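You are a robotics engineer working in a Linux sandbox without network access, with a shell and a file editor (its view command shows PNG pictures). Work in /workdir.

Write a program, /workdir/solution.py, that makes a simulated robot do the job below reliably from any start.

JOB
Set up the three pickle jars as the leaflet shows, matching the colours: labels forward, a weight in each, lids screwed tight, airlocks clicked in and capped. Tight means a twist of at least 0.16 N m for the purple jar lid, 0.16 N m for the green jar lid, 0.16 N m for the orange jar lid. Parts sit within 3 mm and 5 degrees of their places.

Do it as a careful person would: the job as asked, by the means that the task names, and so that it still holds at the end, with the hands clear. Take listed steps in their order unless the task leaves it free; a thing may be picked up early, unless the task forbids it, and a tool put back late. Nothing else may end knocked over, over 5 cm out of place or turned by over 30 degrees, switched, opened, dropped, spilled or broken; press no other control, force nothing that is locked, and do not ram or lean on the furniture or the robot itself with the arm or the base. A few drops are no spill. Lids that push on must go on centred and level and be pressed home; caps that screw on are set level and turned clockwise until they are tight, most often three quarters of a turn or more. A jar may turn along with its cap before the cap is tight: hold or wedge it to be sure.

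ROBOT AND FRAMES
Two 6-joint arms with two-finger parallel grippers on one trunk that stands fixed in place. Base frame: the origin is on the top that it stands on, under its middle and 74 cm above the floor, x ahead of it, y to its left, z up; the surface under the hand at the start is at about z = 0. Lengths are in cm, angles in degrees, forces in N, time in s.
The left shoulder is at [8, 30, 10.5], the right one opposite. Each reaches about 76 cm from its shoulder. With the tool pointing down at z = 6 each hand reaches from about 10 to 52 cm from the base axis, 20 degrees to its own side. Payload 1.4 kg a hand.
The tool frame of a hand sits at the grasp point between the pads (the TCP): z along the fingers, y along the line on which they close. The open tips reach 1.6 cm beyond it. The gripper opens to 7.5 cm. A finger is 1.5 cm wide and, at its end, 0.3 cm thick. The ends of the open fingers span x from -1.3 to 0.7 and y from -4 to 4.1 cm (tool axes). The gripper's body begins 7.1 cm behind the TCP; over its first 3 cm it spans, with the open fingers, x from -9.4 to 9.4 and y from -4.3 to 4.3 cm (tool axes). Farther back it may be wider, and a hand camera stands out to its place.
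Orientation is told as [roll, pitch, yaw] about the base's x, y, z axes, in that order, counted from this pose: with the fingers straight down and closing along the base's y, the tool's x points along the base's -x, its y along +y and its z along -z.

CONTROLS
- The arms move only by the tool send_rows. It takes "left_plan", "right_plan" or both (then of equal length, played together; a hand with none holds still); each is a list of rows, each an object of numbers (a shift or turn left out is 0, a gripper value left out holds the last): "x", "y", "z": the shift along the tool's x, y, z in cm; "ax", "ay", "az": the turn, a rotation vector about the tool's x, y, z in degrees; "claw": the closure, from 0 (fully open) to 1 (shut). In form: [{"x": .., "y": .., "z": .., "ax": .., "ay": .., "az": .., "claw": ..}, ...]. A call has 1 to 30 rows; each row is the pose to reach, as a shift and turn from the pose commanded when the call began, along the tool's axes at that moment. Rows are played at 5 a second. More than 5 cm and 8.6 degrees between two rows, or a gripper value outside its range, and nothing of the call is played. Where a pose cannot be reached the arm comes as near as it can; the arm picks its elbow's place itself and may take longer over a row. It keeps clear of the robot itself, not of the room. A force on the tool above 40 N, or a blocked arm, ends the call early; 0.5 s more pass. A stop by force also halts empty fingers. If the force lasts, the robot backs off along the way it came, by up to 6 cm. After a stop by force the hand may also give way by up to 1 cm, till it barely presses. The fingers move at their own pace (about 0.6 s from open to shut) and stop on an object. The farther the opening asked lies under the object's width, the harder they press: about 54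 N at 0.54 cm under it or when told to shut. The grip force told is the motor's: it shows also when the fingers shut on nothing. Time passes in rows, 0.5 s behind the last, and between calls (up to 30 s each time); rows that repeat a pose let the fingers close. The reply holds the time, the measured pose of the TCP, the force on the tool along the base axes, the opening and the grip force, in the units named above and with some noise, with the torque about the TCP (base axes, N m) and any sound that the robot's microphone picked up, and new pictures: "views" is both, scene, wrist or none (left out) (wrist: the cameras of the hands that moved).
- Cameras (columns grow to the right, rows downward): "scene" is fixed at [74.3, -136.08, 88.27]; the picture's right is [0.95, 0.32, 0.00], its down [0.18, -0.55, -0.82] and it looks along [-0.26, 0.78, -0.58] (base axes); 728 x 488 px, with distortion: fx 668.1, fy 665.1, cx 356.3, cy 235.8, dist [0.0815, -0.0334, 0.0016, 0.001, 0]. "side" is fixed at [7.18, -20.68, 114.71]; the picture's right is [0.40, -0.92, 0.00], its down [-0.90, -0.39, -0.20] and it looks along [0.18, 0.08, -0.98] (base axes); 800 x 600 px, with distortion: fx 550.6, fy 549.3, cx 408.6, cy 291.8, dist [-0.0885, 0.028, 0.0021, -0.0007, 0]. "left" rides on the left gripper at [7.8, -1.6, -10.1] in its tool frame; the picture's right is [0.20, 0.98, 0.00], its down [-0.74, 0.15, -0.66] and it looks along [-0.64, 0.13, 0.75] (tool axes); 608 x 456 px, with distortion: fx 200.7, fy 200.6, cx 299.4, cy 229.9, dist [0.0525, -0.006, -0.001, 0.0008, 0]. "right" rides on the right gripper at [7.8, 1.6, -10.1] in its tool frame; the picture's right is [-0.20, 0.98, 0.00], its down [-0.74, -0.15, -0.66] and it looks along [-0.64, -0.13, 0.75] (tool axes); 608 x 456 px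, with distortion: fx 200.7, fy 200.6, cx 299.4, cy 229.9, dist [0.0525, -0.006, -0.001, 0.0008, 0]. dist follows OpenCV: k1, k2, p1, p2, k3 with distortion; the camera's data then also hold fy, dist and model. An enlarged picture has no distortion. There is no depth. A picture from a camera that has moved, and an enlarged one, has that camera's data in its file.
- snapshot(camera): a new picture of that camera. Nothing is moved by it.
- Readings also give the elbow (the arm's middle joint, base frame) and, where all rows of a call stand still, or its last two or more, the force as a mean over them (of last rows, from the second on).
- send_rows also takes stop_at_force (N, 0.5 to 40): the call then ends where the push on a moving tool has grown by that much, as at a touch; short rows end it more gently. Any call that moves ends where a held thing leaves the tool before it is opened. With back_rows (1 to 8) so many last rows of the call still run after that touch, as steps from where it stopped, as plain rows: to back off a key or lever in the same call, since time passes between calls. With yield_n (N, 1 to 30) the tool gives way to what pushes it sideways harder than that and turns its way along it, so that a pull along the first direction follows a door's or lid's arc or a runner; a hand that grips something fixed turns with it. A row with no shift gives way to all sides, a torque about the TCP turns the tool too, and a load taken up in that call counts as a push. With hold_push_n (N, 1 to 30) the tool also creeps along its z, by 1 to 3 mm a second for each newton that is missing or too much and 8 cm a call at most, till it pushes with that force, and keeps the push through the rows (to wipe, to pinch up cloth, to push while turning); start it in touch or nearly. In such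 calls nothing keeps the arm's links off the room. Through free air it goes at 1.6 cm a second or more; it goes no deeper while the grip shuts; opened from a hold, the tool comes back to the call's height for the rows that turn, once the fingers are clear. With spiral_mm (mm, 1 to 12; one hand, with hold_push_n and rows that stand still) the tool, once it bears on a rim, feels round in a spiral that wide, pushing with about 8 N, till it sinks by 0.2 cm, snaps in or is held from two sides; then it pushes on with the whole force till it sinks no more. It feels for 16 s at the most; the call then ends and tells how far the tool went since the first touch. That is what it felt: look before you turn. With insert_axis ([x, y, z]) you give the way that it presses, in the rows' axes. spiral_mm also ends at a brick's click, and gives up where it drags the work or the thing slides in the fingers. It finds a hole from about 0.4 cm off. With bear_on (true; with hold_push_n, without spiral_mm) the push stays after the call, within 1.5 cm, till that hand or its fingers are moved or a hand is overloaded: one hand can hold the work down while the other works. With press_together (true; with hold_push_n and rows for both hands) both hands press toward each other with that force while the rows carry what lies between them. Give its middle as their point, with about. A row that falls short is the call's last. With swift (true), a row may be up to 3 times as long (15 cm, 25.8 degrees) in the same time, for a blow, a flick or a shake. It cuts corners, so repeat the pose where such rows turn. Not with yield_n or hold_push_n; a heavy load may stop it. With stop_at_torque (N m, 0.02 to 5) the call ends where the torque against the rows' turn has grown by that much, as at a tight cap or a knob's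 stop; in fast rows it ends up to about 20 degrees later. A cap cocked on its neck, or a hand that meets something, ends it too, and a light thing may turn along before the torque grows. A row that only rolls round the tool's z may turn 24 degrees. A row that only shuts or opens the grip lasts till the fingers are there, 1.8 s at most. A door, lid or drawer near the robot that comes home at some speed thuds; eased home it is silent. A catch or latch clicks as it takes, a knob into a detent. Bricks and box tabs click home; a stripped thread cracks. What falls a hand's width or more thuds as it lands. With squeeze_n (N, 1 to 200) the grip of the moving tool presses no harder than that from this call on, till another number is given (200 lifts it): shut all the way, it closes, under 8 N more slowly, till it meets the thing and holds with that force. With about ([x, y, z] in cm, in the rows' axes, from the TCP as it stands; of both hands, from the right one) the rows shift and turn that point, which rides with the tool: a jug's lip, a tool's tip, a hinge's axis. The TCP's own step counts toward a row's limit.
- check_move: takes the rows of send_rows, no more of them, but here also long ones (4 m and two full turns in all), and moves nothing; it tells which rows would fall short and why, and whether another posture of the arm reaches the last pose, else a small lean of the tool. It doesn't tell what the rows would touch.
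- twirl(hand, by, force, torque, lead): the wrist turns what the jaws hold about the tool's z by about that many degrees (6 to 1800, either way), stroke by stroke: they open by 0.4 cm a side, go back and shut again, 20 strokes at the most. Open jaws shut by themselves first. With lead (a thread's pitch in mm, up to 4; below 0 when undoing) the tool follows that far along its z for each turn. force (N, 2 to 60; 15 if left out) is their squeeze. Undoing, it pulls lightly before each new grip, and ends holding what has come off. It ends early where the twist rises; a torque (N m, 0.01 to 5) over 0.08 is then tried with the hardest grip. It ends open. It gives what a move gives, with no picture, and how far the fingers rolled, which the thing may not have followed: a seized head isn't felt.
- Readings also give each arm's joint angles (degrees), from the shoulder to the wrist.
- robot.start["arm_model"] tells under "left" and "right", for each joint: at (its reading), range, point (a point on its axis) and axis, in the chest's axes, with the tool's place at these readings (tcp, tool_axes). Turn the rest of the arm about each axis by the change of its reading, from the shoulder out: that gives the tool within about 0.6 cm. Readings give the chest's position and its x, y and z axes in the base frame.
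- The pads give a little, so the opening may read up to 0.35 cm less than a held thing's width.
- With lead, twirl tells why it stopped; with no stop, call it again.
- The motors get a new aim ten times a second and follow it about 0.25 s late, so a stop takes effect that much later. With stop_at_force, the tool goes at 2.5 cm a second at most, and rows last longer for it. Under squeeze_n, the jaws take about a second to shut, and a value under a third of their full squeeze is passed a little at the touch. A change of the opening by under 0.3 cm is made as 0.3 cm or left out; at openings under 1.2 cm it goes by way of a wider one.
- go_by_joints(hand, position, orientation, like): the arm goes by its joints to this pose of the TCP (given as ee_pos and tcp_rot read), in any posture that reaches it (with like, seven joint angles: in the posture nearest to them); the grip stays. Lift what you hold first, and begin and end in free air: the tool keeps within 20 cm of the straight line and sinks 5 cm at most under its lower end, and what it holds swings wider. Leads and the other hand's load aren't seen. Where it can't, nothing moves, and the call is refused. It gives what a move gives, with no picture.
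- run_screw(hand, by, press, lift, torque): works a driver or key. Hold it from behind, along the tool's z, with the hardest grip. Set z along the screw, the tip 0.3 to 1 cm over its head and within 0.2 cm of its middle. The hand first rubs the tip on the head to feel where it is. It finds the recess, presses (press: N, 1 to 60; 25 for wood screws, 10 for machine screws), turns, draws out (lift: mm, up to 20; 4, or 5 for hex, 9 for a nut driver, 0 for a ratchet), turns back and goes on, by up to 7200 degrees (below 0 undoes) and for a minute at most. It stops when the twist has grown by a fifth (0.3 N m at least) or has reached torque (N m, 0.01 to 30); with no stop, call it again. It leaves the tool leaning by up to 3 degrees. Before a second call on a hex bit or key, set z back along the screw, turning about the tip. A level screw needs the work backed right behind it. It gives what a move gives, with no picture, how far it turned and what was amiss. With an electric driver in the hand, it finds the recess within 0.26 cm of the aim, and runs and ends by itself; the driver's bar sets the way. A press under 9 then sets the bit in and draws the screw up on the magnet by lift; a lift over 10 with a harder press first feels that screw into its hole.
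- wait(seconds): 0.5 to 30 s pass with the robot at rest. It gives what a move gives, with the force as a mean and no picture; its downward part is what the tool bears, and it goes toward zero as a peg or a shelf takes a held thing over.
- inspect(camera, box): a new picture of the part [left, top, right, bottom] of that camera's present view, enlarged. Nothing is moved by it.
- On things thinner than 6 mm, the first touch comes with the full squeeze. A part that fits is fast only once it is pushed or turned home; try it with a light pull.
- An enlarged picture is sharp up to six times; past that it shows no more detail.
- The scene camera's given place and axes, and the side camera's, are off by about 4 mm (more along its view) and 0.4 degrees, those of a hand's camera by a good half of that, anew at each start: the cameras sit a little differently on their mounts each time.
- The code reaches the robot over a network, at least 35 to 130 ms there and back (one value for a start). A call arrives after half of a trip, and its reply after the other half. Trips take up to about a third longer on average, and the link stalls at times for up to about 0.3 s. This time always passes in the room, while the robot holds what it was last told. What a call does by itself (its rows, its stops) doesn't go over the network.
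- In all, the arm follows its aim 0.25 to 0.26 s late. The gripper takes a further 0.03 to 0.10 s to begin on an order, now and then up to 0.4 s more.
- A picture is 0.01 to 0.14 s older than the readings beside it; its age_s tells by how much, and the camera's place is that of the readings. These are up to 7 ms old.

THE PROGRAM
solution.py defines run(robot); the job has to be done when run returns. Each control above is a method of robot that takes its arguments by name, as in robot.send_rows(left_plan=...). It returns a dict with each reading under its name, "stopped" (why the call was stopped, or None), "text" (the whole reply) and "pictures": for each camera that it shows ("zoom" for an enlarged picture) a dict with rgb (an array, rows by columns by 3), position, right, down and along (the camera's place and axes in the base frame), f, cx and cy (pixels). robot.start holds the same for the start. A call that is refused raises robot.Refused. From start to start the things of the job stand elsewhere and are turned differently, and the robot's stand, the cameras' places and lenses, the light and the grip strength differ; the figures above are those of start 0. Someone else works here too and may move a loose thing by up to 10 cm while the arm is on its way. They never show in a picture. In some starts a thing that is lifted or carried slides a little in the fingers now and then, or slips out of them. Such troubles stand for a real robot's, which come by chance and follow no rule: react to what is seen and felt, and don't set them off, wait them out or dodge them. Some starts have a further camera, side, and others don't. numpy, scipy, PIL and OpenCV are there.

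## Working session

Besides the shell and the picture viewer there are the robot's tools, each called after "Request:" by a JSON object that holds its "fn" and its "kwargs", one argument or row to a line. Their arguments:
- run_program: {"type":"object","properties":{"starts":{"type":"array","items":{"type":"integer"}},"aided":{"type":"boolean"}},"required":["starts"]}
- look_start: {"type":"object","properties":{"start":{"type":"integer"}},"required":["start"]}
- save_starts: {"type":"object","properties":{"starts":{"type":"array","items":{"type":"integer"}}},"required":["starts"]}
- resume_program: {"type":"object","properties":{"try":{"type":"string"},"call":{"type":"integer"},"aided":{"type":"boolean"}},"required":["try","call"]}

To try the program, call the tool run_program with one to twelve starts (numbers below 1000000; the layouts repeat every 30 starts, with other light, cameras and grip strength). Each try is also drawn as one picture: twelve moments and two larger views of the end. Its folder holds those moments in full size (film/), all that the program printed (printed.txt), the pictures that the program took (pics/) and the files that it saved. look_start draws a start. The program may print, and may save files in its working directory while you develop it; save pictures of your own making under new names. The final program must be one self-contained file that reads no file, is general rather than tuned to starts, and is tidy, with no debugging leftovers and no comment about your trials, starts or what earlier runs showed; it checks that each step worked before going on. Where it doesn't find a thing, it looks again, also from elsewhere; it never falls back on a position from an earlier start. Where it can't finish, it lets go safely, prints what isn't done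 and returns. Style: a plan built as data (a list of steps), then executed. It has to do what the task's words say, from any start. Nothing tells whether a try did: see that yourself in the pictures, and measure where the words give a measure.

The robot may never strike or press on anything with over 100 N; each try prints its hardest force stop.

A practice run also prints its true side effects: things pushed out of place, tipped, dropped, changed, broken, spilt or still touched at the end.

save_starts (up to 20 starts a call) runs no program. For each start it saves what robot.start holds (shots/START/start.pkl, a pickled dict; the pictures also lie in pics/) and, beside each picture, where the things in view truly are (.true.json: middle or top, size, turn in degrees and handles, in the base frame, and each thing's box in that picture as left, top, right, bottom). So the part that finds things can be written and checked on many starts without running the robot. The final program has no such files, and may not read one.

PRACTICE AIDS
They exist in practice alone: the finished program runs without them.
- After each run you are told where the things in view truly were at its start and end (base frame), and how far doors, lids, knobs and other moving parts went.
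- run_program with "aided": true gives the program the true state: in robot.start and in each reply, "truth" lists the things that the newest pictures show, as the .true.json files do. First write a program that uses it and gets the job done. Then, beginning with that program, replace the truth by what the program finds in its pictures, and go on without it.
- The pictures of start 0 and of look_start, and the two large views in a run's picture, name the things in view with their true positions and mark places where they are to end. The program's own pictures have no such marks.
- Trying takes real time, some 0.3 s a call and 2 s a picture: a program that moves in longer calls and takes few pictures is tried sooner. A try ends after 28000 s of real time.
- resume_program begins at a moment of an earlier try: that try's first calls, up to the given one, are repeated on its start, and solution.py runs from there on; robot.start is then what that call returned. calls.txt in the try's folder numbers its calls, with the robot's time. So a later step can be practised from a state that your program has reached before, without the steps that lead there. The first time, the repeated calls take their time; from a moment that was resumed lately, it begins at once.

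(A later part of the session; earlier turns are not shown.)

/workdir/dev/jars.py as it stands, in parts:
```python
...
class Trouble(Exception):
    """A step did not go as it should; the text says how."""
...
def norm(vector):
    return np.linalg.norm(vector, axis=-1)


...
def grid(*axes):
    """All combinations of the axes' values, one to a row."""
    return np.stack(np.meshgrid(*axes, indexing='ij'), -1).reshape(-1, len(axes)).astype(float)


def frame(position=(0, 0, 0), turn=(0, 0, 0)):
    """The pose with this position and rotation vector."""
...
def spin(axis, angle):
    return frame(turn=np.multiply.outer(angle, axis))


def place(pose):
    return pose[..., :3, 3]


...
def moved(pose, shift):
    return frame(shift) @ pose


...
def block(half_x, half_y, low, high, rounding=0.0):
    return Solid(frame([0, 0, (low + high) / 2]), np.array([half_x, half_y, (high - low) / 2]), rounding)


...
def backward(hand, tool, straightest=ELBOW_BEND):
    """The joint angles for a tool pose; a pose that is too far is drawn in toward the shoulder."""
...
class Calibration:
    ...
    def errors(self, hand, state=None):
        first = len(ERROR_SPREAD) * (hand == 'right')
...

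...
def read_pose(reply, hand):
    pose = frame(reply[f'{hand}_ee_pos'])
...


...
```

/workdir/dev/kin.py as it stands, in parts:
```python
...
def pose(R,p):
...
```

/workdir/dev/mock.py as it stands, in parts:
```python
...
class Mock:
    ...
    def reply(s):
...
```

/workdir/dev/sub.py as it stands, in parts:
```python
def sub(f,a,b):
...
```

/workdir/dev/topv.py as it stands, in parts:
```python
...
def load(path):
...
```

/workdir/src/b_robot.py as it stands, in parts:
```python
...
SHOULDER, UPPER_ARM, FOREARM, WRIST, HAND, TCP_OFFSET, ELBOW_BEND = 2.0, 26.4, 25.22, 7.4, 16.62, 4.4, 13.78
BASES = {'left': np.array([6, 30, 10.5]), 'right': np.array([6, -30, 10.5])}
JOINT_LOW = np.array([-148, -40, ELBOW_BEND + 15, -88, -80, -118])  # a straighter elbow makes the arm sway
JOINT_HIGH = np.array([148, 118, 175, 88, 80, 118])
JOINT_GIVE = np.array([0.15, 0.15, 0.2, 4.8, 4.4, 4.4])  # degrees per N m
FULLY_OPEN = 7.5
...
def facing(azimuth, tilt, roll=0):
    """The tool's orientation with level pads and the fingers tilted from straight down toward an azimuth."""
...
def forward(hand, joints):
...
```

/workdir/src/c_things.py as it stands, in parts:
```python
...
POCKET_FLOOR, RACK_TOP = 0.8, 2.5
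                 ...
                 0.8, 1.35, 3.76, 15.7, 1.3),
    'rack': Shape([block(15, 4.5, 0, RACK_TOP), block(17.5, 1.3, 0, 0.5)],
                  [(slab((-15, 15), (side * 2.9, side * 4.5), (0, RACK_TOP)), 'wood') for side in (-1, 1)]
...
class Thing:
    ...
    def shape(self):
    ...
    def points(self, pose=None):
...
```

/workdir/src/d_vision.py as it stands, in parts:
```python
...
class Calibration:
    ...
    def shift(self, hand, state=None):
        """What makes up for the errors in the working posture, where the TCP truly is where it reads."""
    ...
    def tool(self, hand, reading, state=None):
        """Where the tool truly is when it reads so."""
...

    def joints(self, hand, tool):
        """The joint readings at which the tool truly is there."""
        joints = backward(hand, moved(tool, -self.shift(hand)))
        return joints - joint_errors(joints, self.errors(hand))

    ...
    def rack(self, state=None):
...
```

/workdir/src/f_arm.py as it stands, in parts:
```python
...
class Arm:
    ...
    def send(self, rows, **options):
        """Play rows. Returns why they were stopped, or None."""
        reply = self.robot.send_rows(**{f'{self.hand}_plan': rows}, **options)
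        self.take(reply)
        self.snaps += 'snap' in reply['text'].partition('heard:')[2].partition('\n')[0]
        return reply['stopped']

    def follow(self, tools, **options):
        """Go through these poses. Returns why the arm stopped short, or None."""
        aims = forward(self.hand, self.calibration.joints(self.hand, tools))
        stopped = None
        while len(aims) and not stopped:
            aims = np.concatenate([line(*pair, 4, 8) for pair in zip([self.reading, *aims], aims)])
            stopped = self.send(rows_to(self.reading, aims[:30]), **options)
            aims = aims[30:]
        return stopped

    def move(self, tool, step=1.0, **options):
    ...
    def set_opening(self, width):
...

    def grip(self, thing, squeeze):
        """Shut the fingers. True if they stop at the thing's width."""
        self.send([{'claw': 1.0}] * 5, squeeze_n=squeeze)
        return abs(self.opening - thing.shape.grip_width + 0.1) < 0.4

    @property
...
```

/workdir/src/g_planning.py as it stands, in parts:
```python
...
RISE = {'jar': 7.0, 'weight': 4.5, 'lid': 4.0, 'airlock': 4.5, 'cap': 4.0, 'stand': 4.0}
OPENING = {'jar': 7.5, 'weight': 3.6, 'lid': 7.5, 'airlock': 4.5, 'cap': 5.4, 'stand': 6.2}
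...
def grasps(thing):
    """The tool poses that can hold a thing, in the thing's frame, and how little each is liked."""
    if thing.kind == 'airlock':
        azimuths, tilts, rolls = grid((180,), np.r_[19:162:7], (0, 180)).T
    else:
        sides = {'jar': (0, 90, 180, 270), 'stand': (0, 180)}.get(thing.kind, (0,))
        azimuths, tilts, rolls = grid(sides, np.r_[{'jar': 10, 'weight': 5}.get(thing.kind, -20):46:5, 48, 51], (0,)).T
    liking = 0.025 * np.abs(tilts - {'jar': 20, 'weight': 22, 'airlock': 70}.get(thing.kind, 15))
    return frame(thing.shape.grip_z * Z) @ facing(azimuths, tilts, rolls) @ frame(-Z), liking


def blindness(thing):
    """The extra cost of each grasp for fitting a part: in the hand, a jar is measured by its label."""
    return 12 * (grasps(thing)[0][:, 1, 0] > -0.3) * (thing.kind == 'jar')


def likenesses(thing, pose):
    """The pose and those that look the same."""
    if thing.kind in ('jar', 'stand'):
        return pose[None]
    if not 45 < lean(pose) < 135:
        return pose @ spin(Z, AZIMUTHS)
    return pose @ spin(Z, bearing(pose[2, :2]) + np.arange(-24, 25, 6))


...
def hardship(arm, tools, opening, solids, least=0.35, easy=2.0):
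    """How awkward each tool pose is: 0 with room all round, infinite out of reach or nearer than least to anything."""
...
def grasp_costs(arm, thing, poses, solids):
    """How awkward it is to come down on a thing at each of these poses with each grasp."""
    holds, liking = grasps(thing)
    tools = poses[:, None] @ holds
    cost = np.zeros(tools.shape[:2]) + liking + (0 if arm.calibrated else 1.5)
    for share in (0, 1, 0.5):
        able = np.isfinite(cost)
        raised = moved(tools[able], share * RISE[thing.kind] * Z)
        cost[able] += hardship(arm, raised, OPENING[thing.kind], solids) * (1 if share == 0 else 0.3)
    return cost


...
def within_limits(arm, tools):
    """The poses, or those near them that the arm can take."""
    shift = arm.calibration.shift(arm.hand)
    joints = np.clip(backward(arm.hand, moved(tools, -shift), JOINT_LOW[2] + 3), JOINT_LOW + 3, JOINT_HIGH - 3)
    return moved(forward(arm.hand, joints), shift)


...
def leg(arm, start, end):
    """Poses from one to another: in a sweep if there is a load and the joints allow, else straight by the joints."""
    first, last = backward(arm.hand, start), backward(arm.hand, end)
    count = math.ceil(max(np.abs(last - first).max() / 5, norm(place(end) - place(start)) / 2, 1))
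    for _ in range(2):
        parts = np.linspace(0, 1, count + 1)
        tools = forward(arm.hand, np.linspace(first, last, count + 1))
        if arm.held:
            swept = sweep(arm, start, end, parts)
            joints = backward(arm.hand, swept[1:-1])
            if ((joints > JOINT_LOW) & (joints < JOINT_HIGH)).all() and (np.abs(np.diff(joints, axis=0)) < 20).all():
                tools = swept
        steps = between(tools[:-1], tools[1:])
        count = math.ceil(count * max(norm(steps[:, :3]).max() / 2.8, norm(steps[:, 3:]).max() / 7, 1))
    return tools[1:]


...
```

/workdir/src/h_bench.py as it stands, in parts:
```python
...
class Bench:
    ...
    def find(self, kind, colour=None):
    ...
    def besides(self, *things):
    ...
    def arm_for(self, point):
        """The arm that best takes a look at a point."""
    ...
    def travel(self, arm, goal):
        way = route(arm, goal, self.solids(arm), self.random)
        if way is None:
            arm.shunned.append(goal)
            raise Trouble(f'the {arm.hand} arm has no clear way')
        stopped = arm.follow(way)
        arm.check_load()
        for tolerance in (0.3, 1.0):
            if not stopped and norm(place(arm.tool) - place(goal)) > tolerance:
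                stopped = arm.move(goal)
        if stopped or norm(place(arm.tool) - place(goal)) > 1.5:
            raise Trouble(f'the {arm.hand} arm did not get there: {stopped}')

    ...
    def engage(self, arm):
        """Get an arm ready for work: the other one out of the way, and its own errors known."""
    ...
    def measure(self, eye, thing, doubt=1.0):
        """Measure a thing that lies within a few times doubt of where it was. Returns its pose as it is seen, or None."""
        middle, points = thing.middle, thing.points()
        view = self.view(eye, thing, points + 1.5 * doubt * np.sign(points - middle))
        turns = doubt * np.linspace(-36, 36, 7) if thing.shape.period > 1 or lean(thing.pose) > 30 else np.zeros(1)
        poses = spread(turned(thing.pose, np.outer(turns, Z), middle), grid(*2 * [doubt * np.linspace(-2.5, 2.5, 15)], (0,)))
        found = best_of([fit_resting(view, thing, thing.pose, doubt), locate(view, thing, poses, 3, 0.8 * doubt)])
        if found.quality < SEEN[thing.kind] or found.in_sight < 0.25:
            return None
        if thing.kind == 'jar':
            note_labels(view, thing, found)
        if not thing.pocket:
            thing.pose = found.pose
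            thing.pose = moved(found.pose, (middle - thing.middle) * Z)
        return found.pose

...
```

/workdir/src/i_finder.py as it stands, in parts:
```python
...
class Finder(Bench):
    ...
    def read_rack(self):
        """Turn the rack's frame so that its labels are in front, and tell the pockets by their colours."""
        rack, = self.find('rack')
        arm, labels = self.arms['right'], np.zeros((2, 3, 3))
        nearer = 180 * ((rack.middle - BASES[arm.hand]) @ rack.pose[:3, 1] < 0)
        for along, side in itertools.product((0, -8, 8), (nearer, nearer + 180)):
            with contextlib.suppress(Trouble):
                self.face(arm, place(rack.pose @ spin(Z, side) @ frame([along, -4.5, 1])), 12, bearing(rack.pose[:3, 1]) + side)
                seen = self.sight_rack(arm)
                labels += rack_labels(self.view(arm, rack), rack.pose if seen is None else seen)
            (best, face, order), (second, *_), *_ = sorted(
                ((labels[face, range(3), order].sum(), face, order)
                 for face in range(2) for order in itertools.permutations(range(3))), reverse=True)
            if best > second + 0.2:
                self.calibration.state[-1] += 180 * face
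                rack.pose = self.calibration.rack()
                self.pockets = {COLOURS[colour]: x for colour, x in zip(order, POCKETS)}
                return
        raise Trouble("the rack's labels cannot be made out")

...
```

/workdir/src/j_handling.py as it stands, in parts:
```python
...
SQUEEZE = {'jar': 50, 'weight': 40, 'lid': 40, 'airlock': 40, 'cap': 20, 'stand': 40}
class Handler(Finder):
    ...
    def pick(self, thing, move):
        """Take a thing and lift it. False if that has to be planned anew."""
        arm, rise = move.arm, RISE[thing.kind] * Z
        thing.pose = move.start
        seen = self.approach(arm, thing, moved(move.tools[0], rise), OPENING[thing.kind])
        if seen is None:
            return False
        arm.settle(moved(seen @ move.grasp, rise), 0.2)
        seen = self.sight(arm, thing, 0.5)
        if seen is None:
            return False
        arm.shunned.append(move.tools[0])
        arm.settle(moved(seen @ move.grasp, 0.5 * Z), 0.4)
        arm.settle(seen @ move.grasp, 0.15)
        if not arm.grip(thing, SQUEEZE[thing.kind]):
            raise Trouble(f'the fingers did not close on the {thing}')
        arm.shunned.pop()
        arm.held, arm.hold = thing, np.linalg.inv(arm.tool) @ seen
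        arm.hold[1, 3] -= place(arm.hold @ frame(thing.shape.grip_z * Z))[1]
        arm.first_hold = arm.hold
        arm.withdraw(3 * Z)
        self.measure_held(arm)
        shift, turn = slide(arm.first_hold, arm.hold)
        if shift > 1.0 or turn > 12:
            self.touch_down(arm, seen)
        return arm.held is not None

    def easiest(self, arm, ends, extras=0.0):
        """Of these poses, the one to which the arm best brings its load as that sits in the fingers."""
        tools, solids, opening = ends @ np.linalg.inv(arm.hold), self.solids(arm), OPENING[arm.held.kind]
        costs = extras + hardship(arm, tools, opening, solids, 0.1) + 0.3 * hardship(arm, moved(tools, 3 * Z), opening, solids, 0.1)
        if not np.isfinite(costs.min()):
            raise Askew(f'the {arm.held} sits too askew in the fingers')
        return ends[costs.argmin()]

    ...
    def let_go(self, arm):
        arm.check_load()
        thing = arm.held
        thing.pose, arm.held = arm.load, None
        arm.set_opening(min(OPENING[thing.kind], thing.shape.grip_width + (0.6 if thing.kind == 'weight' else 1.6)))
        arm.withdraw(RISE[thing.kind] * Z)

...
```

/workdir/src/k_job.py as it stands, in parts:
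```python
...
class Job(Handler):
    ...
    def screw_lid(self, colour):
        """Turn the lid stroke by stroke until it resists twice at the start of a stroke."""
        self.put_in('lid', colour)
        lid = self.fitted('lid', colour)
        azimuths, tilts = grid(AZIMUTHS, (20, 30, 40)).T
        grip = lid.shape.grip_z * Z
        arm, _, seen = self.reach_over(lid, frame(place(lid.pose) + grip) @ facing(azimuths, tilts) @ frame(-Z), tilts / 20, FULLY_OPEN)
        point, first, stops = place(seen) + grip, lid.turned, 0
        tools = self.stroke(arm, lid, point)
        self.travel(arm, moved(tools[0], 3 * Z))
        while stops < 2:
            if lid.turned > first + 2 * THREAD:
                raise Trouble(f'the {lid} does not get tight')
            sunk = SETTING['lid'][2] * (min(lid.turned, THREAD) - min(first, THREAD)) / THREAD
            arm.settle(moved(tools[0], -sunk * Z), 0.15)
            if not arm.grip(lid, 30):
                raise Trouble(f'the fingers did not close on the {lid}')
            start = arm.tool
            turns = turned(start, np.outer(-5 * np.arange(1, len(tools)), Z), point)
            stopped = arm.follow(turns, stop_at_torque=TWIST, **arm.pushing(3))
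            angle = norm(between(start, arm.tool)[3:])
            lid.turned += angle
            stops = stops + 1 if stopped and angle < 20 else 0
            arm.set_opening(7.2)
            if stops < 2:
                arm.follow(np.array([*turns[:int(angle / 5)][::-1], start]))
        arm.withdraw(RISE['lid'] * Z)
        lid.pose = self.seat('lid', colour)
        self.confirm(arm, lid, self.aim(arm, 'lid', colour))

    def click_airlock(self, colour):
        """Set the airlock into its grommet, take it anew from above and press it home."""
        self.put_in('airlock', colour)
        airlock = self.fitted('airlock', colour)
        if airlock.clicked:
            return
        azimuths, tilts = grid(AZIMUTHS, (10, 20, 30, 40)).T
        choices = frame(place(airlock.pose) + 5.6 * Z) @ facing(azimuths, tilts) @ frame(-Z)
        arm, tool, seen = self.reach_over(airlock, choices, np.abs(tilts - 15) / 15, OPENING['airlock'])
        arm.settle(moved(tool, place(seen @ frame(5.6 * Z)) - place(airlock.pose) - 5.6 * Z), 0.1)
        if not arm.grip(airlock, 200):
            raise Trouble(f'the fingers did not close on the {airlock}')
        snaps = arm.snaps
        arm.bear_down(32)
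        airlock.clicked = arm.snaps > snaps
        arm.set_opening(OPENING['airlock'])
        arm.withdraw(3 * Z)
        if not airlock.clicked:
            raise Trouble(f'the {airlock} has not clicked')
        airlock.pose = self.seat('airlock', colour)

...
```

View /tmp/m.jpg

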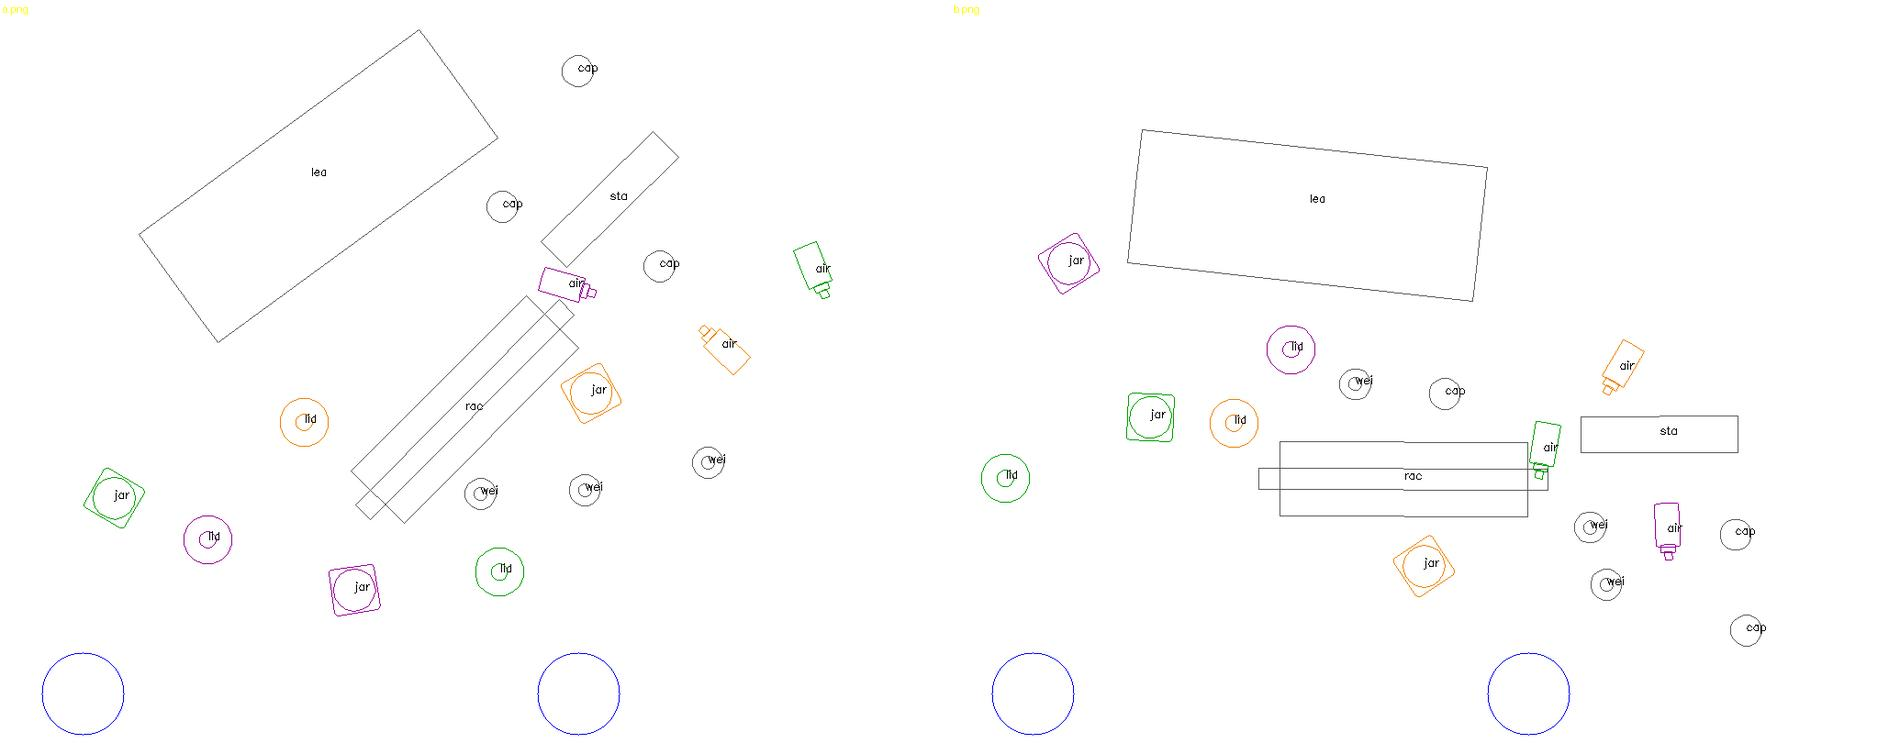

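```bash
cd /workdir/dev; grep -E "^\[(80[0-9]|81[0-2]|93[0-9])\]" ../runs/028_start4/log.txt | cut -c1-520; python - <<'E'
import pickle
s=pickle.load(open('/workdir/shots/4/start.pkl','rb'))
for j in s['arm_model']['right']['joints'] if 'joints' in s['arm_model']['right'] else s['arm_model']['right']: print(j)
E
```

```text
[800] send_rows {'right_plan': 3} t 1299.5 pos [43.22, -26.92, 16.42] F [-0.1, 0.21, 18.25] T [-0.01, -0.14, -0.01] w 2.9 53.1
[801] send_rows {'right_plan': 3} t 1300.8 pos [43.18, -26.9, 16.37] F [-0.42, 0.46, 19.54] T [0.0, -0.15, -0.01] w 2.9 52.7
[802] send_rows {'right_plan': 3} t 1302.0 pos [43.15, -26.87, 16.3] F [0.3, 0.18, 19.93] T [-0.07, -0.09, 0.03] w 2.9 53.2 heard: snap
[803] send_rows {'right_plan': 8} t 1304.2 pos [43.3, -26.88, 16.56] F [-1.1, -0.1, -0.7] T [-0.02, -0.04, 0.03] w 2.9 53.2
[804] send_rows {'right_plan': 2} t 1305.4 pos [43.28, -26.91, 16.61] F [0.05, -0.16, -0.67] T [-0.03, -0.01, 0.0] w 4.49 0.1
[805] send_rows {'right_plan': 3} t 1306.6 pos [43.33, -27.03, 19.62] F [-2.1, 0.4, -2.0] T [0.0, -0.01, 0.0] w 4.49 0.0
[805] CHECKPOINT 12_805
[805] cpu 218
[805] == click_airlock green
[805] == put_in airlock green
[806]    ~ jar of carrots [43.8, -26.8, 5.5] -> [43.9, -26.8, 5.5] yaw -45.0 -45.0 tilt 0
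[806]    ~ orange jar lid [43.8, -26.8, 10.0] -> [43.9, -26.8, 10.0] yaw 79.0 79.0 tilt 0
[806]    ~ orange airlock [43.8, -26.8, 13.8] -> [43.9, -26.8, 13.7] yaw 108.0 108.0 tilt 0
[807] == pick green airlock@[ 66.85 -33.19   1.46] Move(right cost 11.0 via to [30.32 13.1   1.48] tilts [42.63 41.  ])
[808] send_rows {'right_plan': 20} t 1311.9 pos [43.4, -26.97, 22.18] F [-1.9, 0.3, -2.2] T [0.01, -0.01, 0.01] w 4.49 0.0 right hand out of reach, approached as far as the arm can: row 3 (row 3: joint 4 at its end (1 is at the shoulder); short by 0.5 cm and 0.0 degrees)
[809] send_rows {'right_plan': 30} t 1317.2 pos [56.53, -30.04, 11.43] F [0.4, -0.4, 0.2] T [0.03, 0.04, 0.02] w 4.49 0.0 STOP stopped in row 24 (right hand): the force on the tool passed its limit at 48 N (the readings are from after the stop); the commanded pose is now the measured one stops so far: 1, the hardest at 48 N stopped in row 24 (right hand): the force on the tool passed its limit at 48 N (the readings are from after the stop); the commanded pose is now the measured one
[809] !! pick the right arm did not get there: stopped in row 24 (right hand): the force on the tool passed its limit at 48 N (the readings are from after the stop); the commanded pose is now the measured one
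[809] !! put_in the right arm did not get there: stopped in row 24 (right hand): the force on the tool passed its limit at 48 N (the readings are from after the stop); the commanded pose is now the measured one
[809] !! click_airlock the right arm did not get there: stopped in row 24 (right hand): the force on the tool passed its limit at 48 N (the readings are from after the stop); the commanded pose is now the measured one
[809] == recover
[810] wait {'seconds': 0.5} t 1318.3 pos [56.97, -30.11, 11.56] F [-0.9, -0.04, 0.82] T [0.04, 0.03, 0.01] w 4.49 0.0 stops so far: 1, the hardest at 48 N
[811] wait {'seconds': 0.5} t 1319.4 pos [56.97, -30.11, 11.55] F [-1.26, 0.24, 0.7] T [0.03, -0.01, 0.02] w 4.49 0.0 stops so far: 1, the hardest at 48 N
[812] send_rows {'right_plan': 6} t 1321.2 pos [55.66, -30.12, 17.79] F [4.8, -0.1, 1.8] T [0.0, -0.06, -0.02] w 4.49 0.0 stops so far: 1, the hardest at 48 N
[812] == search
[812] == click_airlock green
[812] == put_in airlock green
[930]    ~ purple airlock [29.7, -12.7, 15.0] -> [29.7, -12.7, 13.8] yaw 157.0 155.0 tilt 0
[930]   measure purple airlock ok q 0.50 vis 1.00  moved [-0.2  0.1  0.3  0.1 -0.1  1.2] at [ 29.72 -12.46  14.08] lean 0.1 err [0.02 0.24 0.28] tilt 0 yaw 155.0 179 right
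[931] send_rows {'right_plan': 30} t 1488.7 pos [30.71, -13.01, 25.72] F [1.5, -0.9, -2.6] T [0.22, -0.11, 0.01] w 4.49 0.0 right hand out of reach, approached as far as the arm can: row 5 (row 5: joint 4 at its end (1 is at the shoulder); short by 0.4 cm and 4.0 degrees) stops so far: 1, the hardest at 48 N
[932] send_rows {'right_plan': 18} t 1489.5 pos [30.82, -13.04, 25.72] F [1.9, -1.5, -1.5] T [0.21, -0.12, -0.01] w 4.49 0.0 right hand out of reach, approached as far as the arm can: row 1 (row 1: joint 4 at its end (1 is at the shoulder); short by 0.3 cm and 6.0 degrees) stops so far: 1, the hardest at 48 N
[933] send_rows {'right_plan': 27} t 1490.5 pos [31.01, -13.24, 25.54] F [1.7, -1.0, -0.1] T [0.15, -0.13, 0.03] w 4.49 0.2 right hand out of reach, approached as far as the arm can: row 2 (row 2: joint 4 at its end (1 is at the shoulder); short by 0.3 cm and 7.0 degrees) stops so far: 1, the hardest at 48 N
[934] send_rows {'right_plan': 27} t 1491.5 pos [31.19, -13.51, 25.35] F [0.2, -2.6, -0.9] T [0.06, -0.1, 0.01] w 4.49 0.0 right hand out of reach, approached as far as the arm can: row 2 (row 2: joint 4 at its end (1 is at the shoulder); short by 0.2 cm and 7.0 degrees) stops so far: 1, the hardest at 48 N
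[934] !! click_airlock the right arm did not get there: None
[934] == recover
[935] wait {'seconds': 0.5} t 1492.6 pos [31.19, -13.51, 25.36] F [0.49, -1.91, -1.16] T [0.1, -0.07, 0.02] w 4.49 0.0 stops so far: 1, the hardest at 48 N
[936] wait {'seconds': 0.5} t 1493.7 pos [31.19, -13.51, 25.36] F [0.29, -1.86, -0.82] T [0.11, -0.07, 0.03] w 4.49 0.0 stops so far: 1, the hardest at 48 N
[936] == search
[936] == click_airlock purple
[936] == put_in airlock purple
[937] send_rows {'right_plan': 26} t 1495.0 pos [31.42, -14.69, 25.32] F [-0.1, -0.6, -2.1] T [0.01, -0.02, 0.0] w 4.49 0.0 right hand out of reach, approached as far as the arm can: row 3 (row 3: joint 4 at its end (1 is at the shoulder); short by 0.7 cm and 7.0 degrees) stops so far: 1, the hardest at 48 N
[938] send_rows {'right_plan': 25} t 1496.0 pos [31.56, -14.91, 25.19] F [-0.2, -1.4, 0.5] T [0.02, -0.02, 0.04] w 4.49 0.1 right hand out of reach, approached as far as the arm can: row 2 (row 2: joint 4 at its end (1 is at the shoulder); short by 0.3 cm and 6.0 degrees) stops so far: 1, the hardest at 48 N
[939] send_rows {'right_plan': 25} t 1497.0 pos [31.65, -15.1, 24.88] F [-0.6, -0.8, -0.5] T [-0.03, -0.03, 0.02] w 4.49 0.0 right hand out of reach, approached as far as the arm can: row 2 (row 2: joint 4 at its end (1 is at the shoulder); short by 0.3 cm and 6.0 degrees) stops so far: 1, the hardest at 48 N
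[939] !! click_airlock the right arm did not get there: None
[939] == recover
at
range
point
axis
slides
tcp
tool_axes
```

```bash
cd /workdir/dev; python - <<'E'
import pickle,numpy as np
from harness import *
from jars import *
s=pickle.load(open('/workdir/shots/4/start.pkl','rb'))
m=s['arm_model']['right']; print(m['at'],m['range']); print(s['right_joint angles'] if 'right_joint angles' in s else [k for k in s])
print(backward('right',read_pose(s,'right')))
print(s['text'][:1500])
E
grep -h "out of reach" ../runs/02[78]*/log.txt | grep send_rows | sed 's/.*approached as far as the arm can://' | cut -c1-110 | sed 's/row [0-9]*//g; s/short by.*//' | sort | uniq -c; grep -c "approached as far" ../runs/02[78]*/log.txt
```

```text
[0.27, 24.93, 0.0, 72.25, 82.97, 89.77, 0.55] [[-148.0, 173.0], [-88.0, 118.0], [0.0, 0.0], [2.0, 175.0], [-88.0, 88.0], [2.0, 178.0], [-118.0, 118.0]]
[0.3, 24.9, 0.0, 72.3, 83.0, 89.8, 0.5]
[ 0.25 25.01 72.2  83.   -0.2   0.55]
t: 0.0
left_ee_pos: [39.95, 29.74, 13.15]
left_tcp_rot: [-0.3, -0.4, 0.3]
left_contact_force: [-0.4, -0.8, -0.7]
left_ft_torque: [0.02, 0.03, -0.04]
left_grip_width: 7.51
left_finger_force: 0.0
left_joint angles: [0.3, 24.9, 0.0, 72.6, 82.1, 89.7, 0.6]
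left_elbow: [19.1, 29.9, 34.38]
right_ee_pos: [39.73, -29.75, 13.31]
right_tcp_rot: [0.2, 0.2, -0.3]
right_contact_force: [0.1, 0.0, -0.3]
right_ft_torque: [0.0, 0.01, 0.01]
right_grip_width: 7.51
right_finger_force: 0.0
right_joint angles: [0.3, 24.9, 0.0, 72.3, 83.0, 89.8, 0.5]
right_elbow: [19.09, -29.89, 34.39]
chest position: [0.0, -0.02, 10.51]
chest axes: [[1.0, 0.0, 0.0], [0.0, 1.0, 0.0], [0.0, 0.0, 1.0]]
     27   (: joint 4 at its end (1 is at the shoulder); 
     12   (: the arm would meet the other arm; 
../runs/027_start2/log.txt:12
../runs/027_start20/log.txt:3
../runs/027_start29/log.txt:0
../runs/027_start7/log.txt:0
../runs/028_start0/log.txt:0
../runs/028_start11/log.txt:1
../runs/028_start14/log.txt:0
../runs/028_start18/log.txt:0
../runs/028_start19/log.txt:0
../runs/028_start20/log.txt:0
../runs/028_start29/log.txt:0
../runs/028_start4/log.txt:23
```

```bash
cd /workdir/dev; grep -h "meet the other arm" ../runs/02[78]*/log.txt | cut -c1-330 | head -12; python - <<'E'
import pickle,numpy as np
from harness import *
from jars import *
n,B,_=pickle.load(open('../runs/028_start4/cp_12_805.pkl','rb'))
print(B.calibration.errors('right'))
a=B.arms['right']; print(a.joints, backward('right',a.tool))
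E
```

```text
[2335] send_rows {'right_plan': 8} t 2838.3 pos [23.32, -44.84, 22.9] F [-0.1, -1.4, 0.9] T [-0.02, -0.01, -0.05] w 4.47 0.0 right hand out of reach, approached as far as the arm can: row 4 (row 4: the arm would meet the other arm; short by 0.9 cm and 2.0 degrees)
[2336] send_rows {'right_plan': 9} t 2839.1 pos [23.32, -44.84, 22.9] F [0.3, -0.6, 1.2] T [0.0, -0.02, -0.03] w 4.47 0.1 right hand out of reach, approached as far as the arm can: row 1 (row 1: the arm would meet the other arm; short by 1.0 cm and 3.0 degrees)
[2337] send_rows {'right_plan': 9} t 2839.9 pos [23.32, -44.84, 22.9] F [0.1, -0.5, 1.4] T [-0.01, 0.01, -0.01] w 4.47 0.1 right hand out of reach, approached as far as the arm can: row 1 (row 1: the arm would meet the other arm; short by 1.1 cm and 3.0 degrees)
[2543] send_rows {'right_plan': 9} t 3125.1 pos [23.52, -44.35, 22.68] F [0.4, 0.4, 0.3] T [0.03, -0.01, -0.05] w 4.47 0.0 right hand out of reach, approached as far as the arm can: row 4 (row 4: the arm would meet the other arm; short by 0.7 cm and 2.0 degrees)
[2544] send_rows {'right_plan': 9} t 3125.8 pos [23.51, -44.36, 22.67] F [-0.2, 1.0, 0.1] T [0.03, 0.01, 0.01] w 4.47 0.0 right hand out of reach, approached as far as the arm can: row 1 (row 1: the arm would meet the other arm; short by 1.1 cm and 3.0 degrees)
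[2545] send_rows {'right_plan': 9} t 3126.6 pos [23.51, -44.36, 22.67] F [-0.7, -0.5, -1.1] T [0.03, 0.01, 0.0] w 4.47 0.1 right hand out of reach, approached as far as the arm can: row 1 (row 1: the arm would meet the other arm; short by 1.0 cm and 3.0 degrees)
[2750] send_rows {'right_plan': 8} t 3446.1 pos [23.27, -44.62, 22.59] F [-0.5, 0.5, -0.1] T [-0.01, -0.02, 0.04] w 4.47 0.0 right hand out of reach, approached as far as the arm can: row 4 (row 4: the arm would meet the other arm; short by 1.2 cm and 3.0 degrees)
[2751] send_rows {'right_plan': 9} t 3446.9 pos [23.27, -44.62, 22.59] F [0.4, 0.5, -1.2] T [-0.01, 0.01, 0.02] w 4.47 0.0 right hand out of reach, approached as far as the arm can: row 1 (row 1: the arm would meet the other arm; short by 1.0 cm and 3.0 degrees)
[2752] send_rows {'right_plan': 9} t 3447.7 pos [23.27, -44.62, 22.59] F [-0.6, 0.8, 0.1] T [0.03, 0.03, -0.02] w 4.47 0.0 right hand out of reach, approached as far as the arm can: row 1 (row 1: the arm would meet the other arm; short by 1.0 cm and 3.0 degrees)
[2967] send_rows {'right_plan': 8} t 3787.1 pos [23.29, -44.76, 22.74] F [-0.9, 0.3, -0.2] T [0.0, -0.05, 0.05] w 4.47 0.0 right hand out of reach, approached as far as the arm can: row 4 (row 4: the arm would meet the other arm; short by 1.0 cm and 2.0 degrees)
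[2968] send_rows {'right_plan': 9} t 3787.9 pos [23.3, -44.74, 22.74] F [1.0, -1.3, 0.4] T [-0.01, 0.03, 0.0] w 4.47 0.0 right hand out of reach, approached as far as the arm can: row 1 (row 1: the arm would meet the other arm; short by 1.1 cm and 2.0 degrees)
[2969] send_rows {'right_plan': 9} t 3788.7 pos [23.3, -44.74, 22.74] F [-0.3, -0.7, -0.1] T [0.02, 0.01, 0.04] w 4.47 0.0 right hand out of reach, approached as far as the arm can: row 1 (row 1: the arm would meet the other arm; short by 1.0 cm and 2.0 degrees)
[-0.38 -0.25  0.35 -4.45  0.52 -0.12  0.    0.28 -0.01  0.    0.07 -0.15 -0.14  0.02 -0.22  0.13 -0.08 -0.01]
[ 4.56 20.41 63.28 79.95  1.16  4.28] [ 5.02 16.01 68.56 74.73  1.97  4.94]
```

```bash
cd /workdir/dev; grep -h "stop_at_torque" ../runs/028_start29/log.txt | grep STOP | head -3 | cut -c1-520; grep -h "stop_at_force" ../runs/028_start*/log.txt | grep STOP | head -3 | cut -c1-420; cat mockjob.py mock.py | head -150; cat sub.py build.sh
```

```text
[437] send_rows {'right_plan': 24, 'stop_at_torque': 0.3, 'hold_push_n': 3, 'insert_axis': [0.36812455268467803, -0.0551416716142335, 0.9281399192806513]} t 628.8 pos [43.5, -27.24, 10.9] F [-1.6, -0.3, 0.2] T [0.03, -0.03, 0.03] w 5.78 30.1 STOP stopped in row 6 (right hand): the torque grew by the amount asked; the commanded pose is now the measured one stopped in row 6 (right hand): the torque grew by the amount asked; the commanded pose is now the measured one
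[442] send_rows {'right_plan': 24, 'stop_at_torque': 0.3, 'hold_push_n': 3, 'insert_axis': [0.3665012267242974, -0.05842140247279157, 0.9285816014452888]} t 635.6 pos [43.56, -27.21, 10.91] F [-2.4, 0.1, 0.1] T [0.01, 0.01, -0.01] w 5.79 30.0 STOP stopped in row 3 (right hand): the torque grew by the amount asked; the commanded pose is now the measured one stopped in row 3 (right hand): the torque grew by the amount asked; the commanded pose is now the measured one
[446] send_rows {'right_plan': 24, 'stop_at_torque': 0.3, 'hold_push_n': 3, 'insert_axis': [0.3648767843376197, -0.058461478388796895, 0.9292185898893944]} t 640.8 pos [43.53, -27.29, 10.89] F [-1.9, 0.2, -0.3] T [-0.03, 0.01, 0.01] w 5.79 29.4 STOP stopped in row 3 (right hand): the torque grew by the amount asked; the commanded pose is now the measured one stopped in row 3 (right hand): the torque grew by the amount asked; the commanded pose is now the measured one
import sys,time; sys.path.insert(0,'/workdir/dev')
from harness import *
from jars import *
import mock, common, jars
BIG=pickle.load(open('/workdir/dev/big.pkl','rb'))
def true_things(i):
    th=[]
    for j in [i]+([i+30] if i<10 else []):
      for t in common.truth(j):
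        if i==14 and t['name']=='green airlock': t=dict(t,yaw=-2)
        x=from_truth(t)
        if x.kind=='leaflet': continue
        if not any(o.kind==x.kind and o.colour==x.colour and norm(o.middle-x.middle)<1 for o in th): th.append(x)
    return th
class MockJob(Job):
    def say(s,*a): print(*a,file=s.out,flush=True)
    def measure(s,arm,thing,doubt=1.0): return thing.pose
    def measure_held(s,arm): return True
    def sight_rack(s,arm): return s.calibration.rack()
    def review(s,*a): pass
    def search(s): pass
    def seek_large(s,*a): return True
    def read_label(s,jar): return 0
    def confirm(s,*a): pass
    def pick(s,thing,move):
        s.say('   pick',thing,move.arm.hand,'cost %.1f'%move.cost,'final' if move.final else 'via',thing.middle,'->',place(move.end),'tilts',180-lean(move.tools)); s.picks+=1; s.worst=max(s.worst,move.cost)
        return super().pick(thing,move)
    def drag(s,thing,drag):
        s.say('   drag',thing,drag.arm.hand,'cost %.1f'%drag.cost,thing.middle,drag.gain); s.drags+=1
        return super().drag(thing,drag)
    def clear_for(s,thing,action,blockers):
        s.say('   clear for',thing,[str(b) for b in blockers]); s.clears+=1
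        return super().clear_for(thing,action,blockers)
    def stroke(s,arm,lid,point):
        t=super().stroke(arm,lid,point); s.say('   stroke',arm.hand,len(t)*5,'tilt %.0f'%(180-lean(t[0]))); s.short=min(s.short,len(t)*5); return t
    def attempt(s,action):
        def act():
            try: return action()
            except Trouble as e: s.say('   !!',e); s.troubles.append(str(e)); raise
        s.say(getattr(action,'func',action).__name__,getattr(action,'args',''),'calls',s.robot.calls,'cpu %.0f'%(time.process_time()-s.t0))
        return super().attempt(act)
def grip(arm,thing,squeeze): arm.set_opening(thing.shape.grip_width); return True
def bear(arm,most): arm.snaps+=1
ofollow=Arm.follow
def follow(arm,tools,**o):
    if 'stop_at_torque' in o:
        arm.k=getattr(arm,'k',0)+1
        if arm.k%4 in(3,0): return 'torque'
    return ofollow(arm,tools,**o)
Arm.grip=grip; Arm.bear_down=bear; Arm.follow=follow
def setup(i,out=sys.stdout):
    R=mock.Mock(i); B=MockJob(R); B.picks=B.drags=B.clears=B.worst=0; B.short=999; B.out=out; B.troubles=[]; B.t0=time.process_time()
    B.things=true_things(i); d=BIG[i]; cam='scene' if i in(24,) else 'side'
    rack=d[cam].pose; leaf=max((d.get((c,'leaflet')) for c in('side','scene') if d.get((c,'leaflet'))),key=lambda f:f.quality).pose
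    if (place(leaf)-place(rack))@rack[:3,1]<0: rack=rack@spin(Z,180)
    B.calibration.state[-3:]=*place(rack)[:2],bearing(rack[:3,0]); B.things+=[Thing('rack',None,B.calibration.rack()),Thing('leaflet',None,leaf)]
    if not B.find('stand') and d.get((cam,'stand')): B.things.append(Thing('stand',None,d[cam,'stand'].pose))
    B.pockets=dict(zip(COLOURS,POCKETS)); B.homes=[Thing('stand',None,t.pose) for t in B.find('stand')]; B.fence_in(); return R,B
def one(i):
    with open(f'/tmp/mock{i}.txt','w') as out:
        try:
            R,B=setup(i,out); miss=B.missing()
            for kind,colour in miss: B.things.append(Thing(kind,colour,resting(Thing(kind,colour,np.eye(4)),np.array([[20.+7*len(B.missing()),-45]]),[0])[0,0]))
            B.engage(B.arms['right'])
            with contextlib.redirect_stdout(out): ok=B.execute(B.plan())
            r=f'{i} {"ok" if ok else "FAIL"} missing {len(miss)} calls {R.calls} rows {R.rows} cpu {time.process_time()-B.t0:.0f} picks {B.picks} drags {B.drags} clears {B.clears} worst {B.worst:.1f} stroke {B.short} left {B.arms["left"].calibrated} {B.troubles[:3]}'
        except Exception as e:
            import traceback; traceback.print_exc(file=out); r=f'{i} EXC {e!r}'
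    print(r,flush=True)
if __name__=='__main__':
    from multiprocessing import Pool
    ids=[int(a) for a in sys.argv[1:]] or range(30)
    with Pool(2) as p: list(p.imap_unordered(one,ids))
import numpy as np, copy, jars as J, common
from scipy.spatial.transform import Rotation
class Mock:
    class Refused(Exception): pass
    def __init__(s,i):
        s.start=common.load(i); s.T={h:J.read_pose(s.start,h) for h in J.BASES}; s.w={h:7.5 for h in J.BASES}; s.rows=0; s.calls=0
        s.mount={h:np.linalg.inv(s.T[h])@J.camera_pose(s.start['pictures'][h]) for h in J.BASES}
    def reply(s):
        r={'stopped':None,'text':'','t':s.rows/5+s.calls/2}
        for h,T in s.T.items():
            r[h+'_ee_pos']=T[:3,3].round(2).tolist(); r[h+'_tcp_rot']=Rotation.from_matrix((T@J.FINGERS_DOWN)[:3,:3]).as_euler('xyz',degrees=True).round(1).tolist()
            r[h+'_grip_width']=s.w[h]; r[h+'_contact_force']=[0,0,0]; r[h+'_finger_force']=0
        return r
    def send_rows(s,**kw):
        s.calls+=1
        for h in J.BASES:
            rows=kw.get(h+'_plan')
            if rows:
                assert len(rows)<=30
                v=np.array([[0]*6]+[[r.get(k,0) for k in ('x','y','z','ax','ay','az')] for r in rows]); Ts=s.T[h]@J.frame(v[:,:3],v[:,3:])
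                d=J.between(Ts[:-1],Ts[1:]); assert J.norm(d[:,:3]).max()<=5 and J.norm(d[:,3:]).max()<=8.6,d
                s.T[h]=Ts[-1]; s.rows+=len(rows)
                if 'claw' in rows[-1]: s.w[h]=7.5*(1-rows[-1]['claw'])
        return s.reply()
    def pic(s,cam):
        p=dict(s.start['pictures'][cam])
        if cam in s.T:
            C=s.T[cam]@s.mount[cam]; p.update(position=C[:3,3],right=C[:3,0],down=C[:3,1],along=C[:3,2])
        return p
    def snapshot(s,camera): return dict(s.reply(),pictures={camera:s.pic(camera)})
    def inspect(s,camera,box): return dict(s.reply(),pictures={'zoom':s.pic(camera)})
    def wait(s,seconds): return s.reply()
def sub(f,a,b):
    f='/workdir/src/'+f if '/' not in f else f
    s=open(f).read(); assert s.count(a)==1,(f,a,s.count(a)); open(f,'w').write(s.replace(a,b))
#!/bin/bash
cd /workdir/src; cat [a-z]_*.py > /workdir/dev/jars.py
```

```bash
cd /workdir/dev; cp -r ../src ../src_028; cat > e1.py <<'E'
from sub import sub
# --- rows that fall short
sub('f_arm.py',"""        return reply['stopped']
""","""        return reply['stopped'] or ('a pose is out of reach' if 'out of reach' in reply['text'] else None)
""")
sub('f_arm.py',"""        aims = forward(self.hand, self.calibration.joints(self.hand, tools))
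""","""        aims = forward(self.hand, np.clip(self.calibration.joints(self.hand, tools), JOINT_LOW - SLACK, JOINT_HIGH - 1.5))
""")
sub('b_robot.py',"""JOINT_GIVE =""","""SLACK = np.array([-1.5, 30, 12, -1.5, 6, -1.5])  # how far under these limits a joint may be sent
JOINT_GIVE =""")
sub('d_vision.py',"""    def joints(self, hand, tool):
        \"\"\"The joint readings at which the tool truly is there.\"\"\"
        joints = backward(hand, moved(tool, -self.shift(hand)))
""","""    def joints(self, hand, tool, straightest=ELBOW_BEND):
        \"\"\"The joint readings at which the tool truly is there.\"\"\"
        joints = backward(hand, moved(tool, -self.shift(hand)), straightest)
""")
sub('g_planning.py',"""    shift = arm.calibration.shift(arm.hand)
    joints = np.clip(backward(arm.hand, moved(tools, -shift), JOINT_LOW[2] + 3), JOINT_LOW + 3, JOINT_HIGH - 3)
    return moved(forward(arm.hand, joints), shift)
""","""    joints = np.clip(arm.calibration.joints(arm.hand, tools, JOINT_LOW[2] + 3), JOINT_LOW + 3, JOINT_HIGH - 3)
    return arm.calibration.tool(arm.hand, forward(arm.hand, joints))
""")
sub('g_planning.py',"""            joints = backward(arm.hand, swept[1:-1])
            if ((joints > JOINT_LOW) & (joints < JOINT_HIGH)).all()""","""            joints = arm.calibration.joints(arm.hand, swept[1:-1])
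            if ((joints > JOINT_LOW + 2) & (joints < JOINT_HIGH - 2)).all()""")
sub('h_bench.py',"""            if not stopped and norm(place(arm.tool) - place(goal)) > tolerance:
                stopped = arm.move(goal)
        if stopped or norm(place(arm.tool) - place(goal)) > 1.5:
            raise""","""            if not stopped and tolerance < norm(place(arm.tool) - place(goal)) < 3:
                stopped = arm.move(goal)
        if stopped or norm(place(arm.tool) - place(goal)) > 1.5:
            arm.shunned.append(goal)
            raise""")
sub('k_job.py',"stops = stops + 1 if stopped and angle < 20 else 0","stops = stops + 1 if 'torque' in (stopped or '') and angle < 20 else 0")
# --- rack labels with either arm
sub('i_finder.py',"""        arm, labels = self.arms['right'], np.zeros((2, 3, 3))
        nearer = 180 * ((rack.middle - BASES[arm.hand]) @ rack.pose[:3, 1] < 0)
        for along, side in itertools.product((0, -8, 8), (nearer, nearer + 180)):
            with contextlib.suppress(Trouble):
""","""        leaflet, = self.find('leaflet')
        labels = np.zeros((2, 3, 3))
        likelier = 180 * ((leaflet.middle - rack.middle) @ rack.pose[:3, 1] < 0)
        for along, side in itertools.product((0, -8, 8), (likelier, likelier + 180)):
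            with contextlib.suppress(Trouble):
                arm = self.arm_for(place(rack.pose @ spin(Z, side) @ frame(-40 * Y)))
                self.engage(arm)
""")
# --- endwise grasp
sub('g_planning.py',"""    liking = 0.025 * np.abs(tilts - {'jar': 20, 'weight': 22, 'airlock': 70}.get(thing.kind, 15))
    return frame(thing.shape.grip_z * Z) @ facing(azimuths, tilts, rolls) @ frame(-Z), liking
""","""    liking = 0.025 * np.abs(tilts - {'jar': 20, 'weight': 22, 'airlock': 70}.get(thing.kind, 15))
    pads = frame(thing.shape.grip_z * Z) @ facing(azimuths, tilts, rolls)
    if thing.kind == 'airlock':
        azimuths, rolls = grid(np.r_[135:226:15], (-90, 90)).T
        pads = np.concatenate([pads, frame(thing.shape.middle * Z) @ facing(azimuths, 90, rolls)])
        liking = np.r_[liking, 5 + 0.025 * np.abs(azimuths - 180)]
    return pads @ frame(-Z), liking


def endwise(grasp):
    \"\"\"Whether the fingers hold a thing from end to end, as they do an airlock with no room beside it.\"\"\"
    return np.abs(grasp[..., 2, 1]) > 0.7


def opening_for(thing, grasp):
    return np.where(endwise(grasp), FULLY_OPEN, OPENING[thing.kind])
""")
sub('g_planning.py',"""    for share in (0, 1, 0.5):
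        able = np.isfinite(cost)
        raised = moved(tools[able], share * RISE[thing.kind] * Z)
        cost[able] += hardship(arm, raised, OPENING[thing.kind], solids) * (1 if share == 0 else 0.3)
""","""    openings = opening_for(thing, holds)
    for share, opening in itertools.product((0, 1, 0.5), np.unique(openings)):
        able = np.isfinite(cost) & (openings == opening)
        raised = moved(tools[able], share * RISE[thing.kind] * Z)
        cost[able] += hardship(arm, raised, opening, solids) * (1 if share == 0 else 0.3)
""")
sub('f_arm.py',"""    def grip(self, thing, squeeze):
        \"\"\"Shut the fingers. True if they stop at the thing's width.\"\"\"
        self.send([{'claw': 1.0}] * 5, squeeze_n=squeeze)
        return abs(self.opening - thing.shape.grip_width + 0.1) < 0.4
""","""    def grip(self, thing, squeeze, width=None):
        \"\"\"Shut the fingers, and check that they stop at the thing's width.\"\"\"
        self.send([{'claw': 1.0}] * 5, squeeze_n=squeeze)
        if abs(self.opening + 0.1 - (width or thing.shape.grip_width)) > 0.4:
            raise Trouble(f'the fingers did not close on the {thing}')
""")
sub('j_handling.py',"moved(move.tools[0], rise), OPENING[thing.kind])","moved(move.tools[0], rise), opening_for(thing, move.grasp))")
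sub('j_handling.py',"""        if not arm.grip(thing, SQUEEZE[thing.kind]):
            raise Trouble(f'the fingers did not close on the {thing}')
""","""        arm.grip(thing, SQUEEZE[thing.kind], 2 * thing.shape.middle if endwise(move.grasp) else None)
""")
sub('j_handling.py',"place(arm.hold @ frame(thing.shape.grip_z * Z))[1]","place(arm.hold @ move.grasp @ frame(Z))[1]")
sub('j_handling.py',"""        tools, solids, opening = ends @ np.linalg.inv(arm.hold), self.solids(arm), OPENING[arm.held.kind]
""","""        grasp = np.linalg.inv(arm.hold)
        tools, solids, opening = ends @ grasp, self.solids(arm), opening_for(arm.held, grasp)
""")
sub('j_handling.py',"""        arm.set_opening(min(OPENING[thing.kind], thing.shape.grip_width + (0.6 if thing.kind == 'weight' else 1.6)))
""","""        arm.set_opening(min(FULLY_OPEN, arm.opening + (0.75 if thing.kind == 'weight' else 1.65)))
""")
sub('k_job.py',"""            if not arm.grip(lid, 30):
                raise Trouble(f'the fingers did not close on the {lid}')
""","""            arm.grip(lid, 30)
""")
sub('k_job.py',"""        if not arm.grip(airlock, 200):
            raise Trouble(f'the fingers did not close on the {airlock}')
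""","""        arm.grip(airlock, 200)
""")
sub('c_things.py',"[block(15, 4.5, 0, RACK_TOP), block(17.5, 1.3, 0, 0.5)]","[block(15, 4.5, 0, RACK_TOP), block(17.5, 1.3, 0, 0.3), block(16.8, 0.5, 0, 0.5)]")
sub('i_finder.py',"""                thing.pose = found.pose
                if kind == 'jar':""","""                thing.pose = moved(found.pose, max(0, -thing.points(found.pose)[:, 2].min()) * Z)
                if kind == 'jar':""")
sub('/workdir/dev/mockjob.py',"def grip(arm,thing,squeeze): arm.set_opening(thing.shape.grip_width); return True","def grip(arm,thing,squeeze,width=None): arm.set_opening(width or thing.shape.grip_width)")
E
python e1.py; ./build.sh; cat > t3.py <<'E'
from topv import *
for p,c in (('028_start20/cp_00_89','purple'),('028_start14/cp_00_82','green')):
    B=load('../runs/'+p+'.pkl'); th,=B.find('airlock',c); th.pose=moved(th.pose,max(0,-th.points()[:,2].min())*Z)
    a=B.arms['right']
    for name,oth in (('all',B.besides(th)),('fixed',B.find('rack')+B.find('leaflet'))):
        c=grasp_costs(a,th,likenesses(th,th.pose),B.solids(a,oth)); print(p,name,c[:,:42].min(),c[:,42:].min(0))
E
python t3.py
```

```text
028_start20/cp_00_89 all inf [ inf 6.61  inf 6.12  inf 5.71  inf 5.37  inf  inf  inf  inf  inf  inf]
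028_start20/cp_00_89 fixed 3.854620247967828 [ inf 6.61  inf 6.12  inf 5.71  inf 5.37  inf  inf  inf  inf  inf  inf]
028_start14/cp_00_82 all inf [ inf  inf  inf 9.07  inf 8.45  inf 8.04  inf 8.45  inf 8.96  inf  inf]
028_start14/cp_00_82 fixed inf [ inf  inf  inf 9.07  inf 8.45  inf 8.04  inf 8.45  inf 8.96  inf  inf]
```

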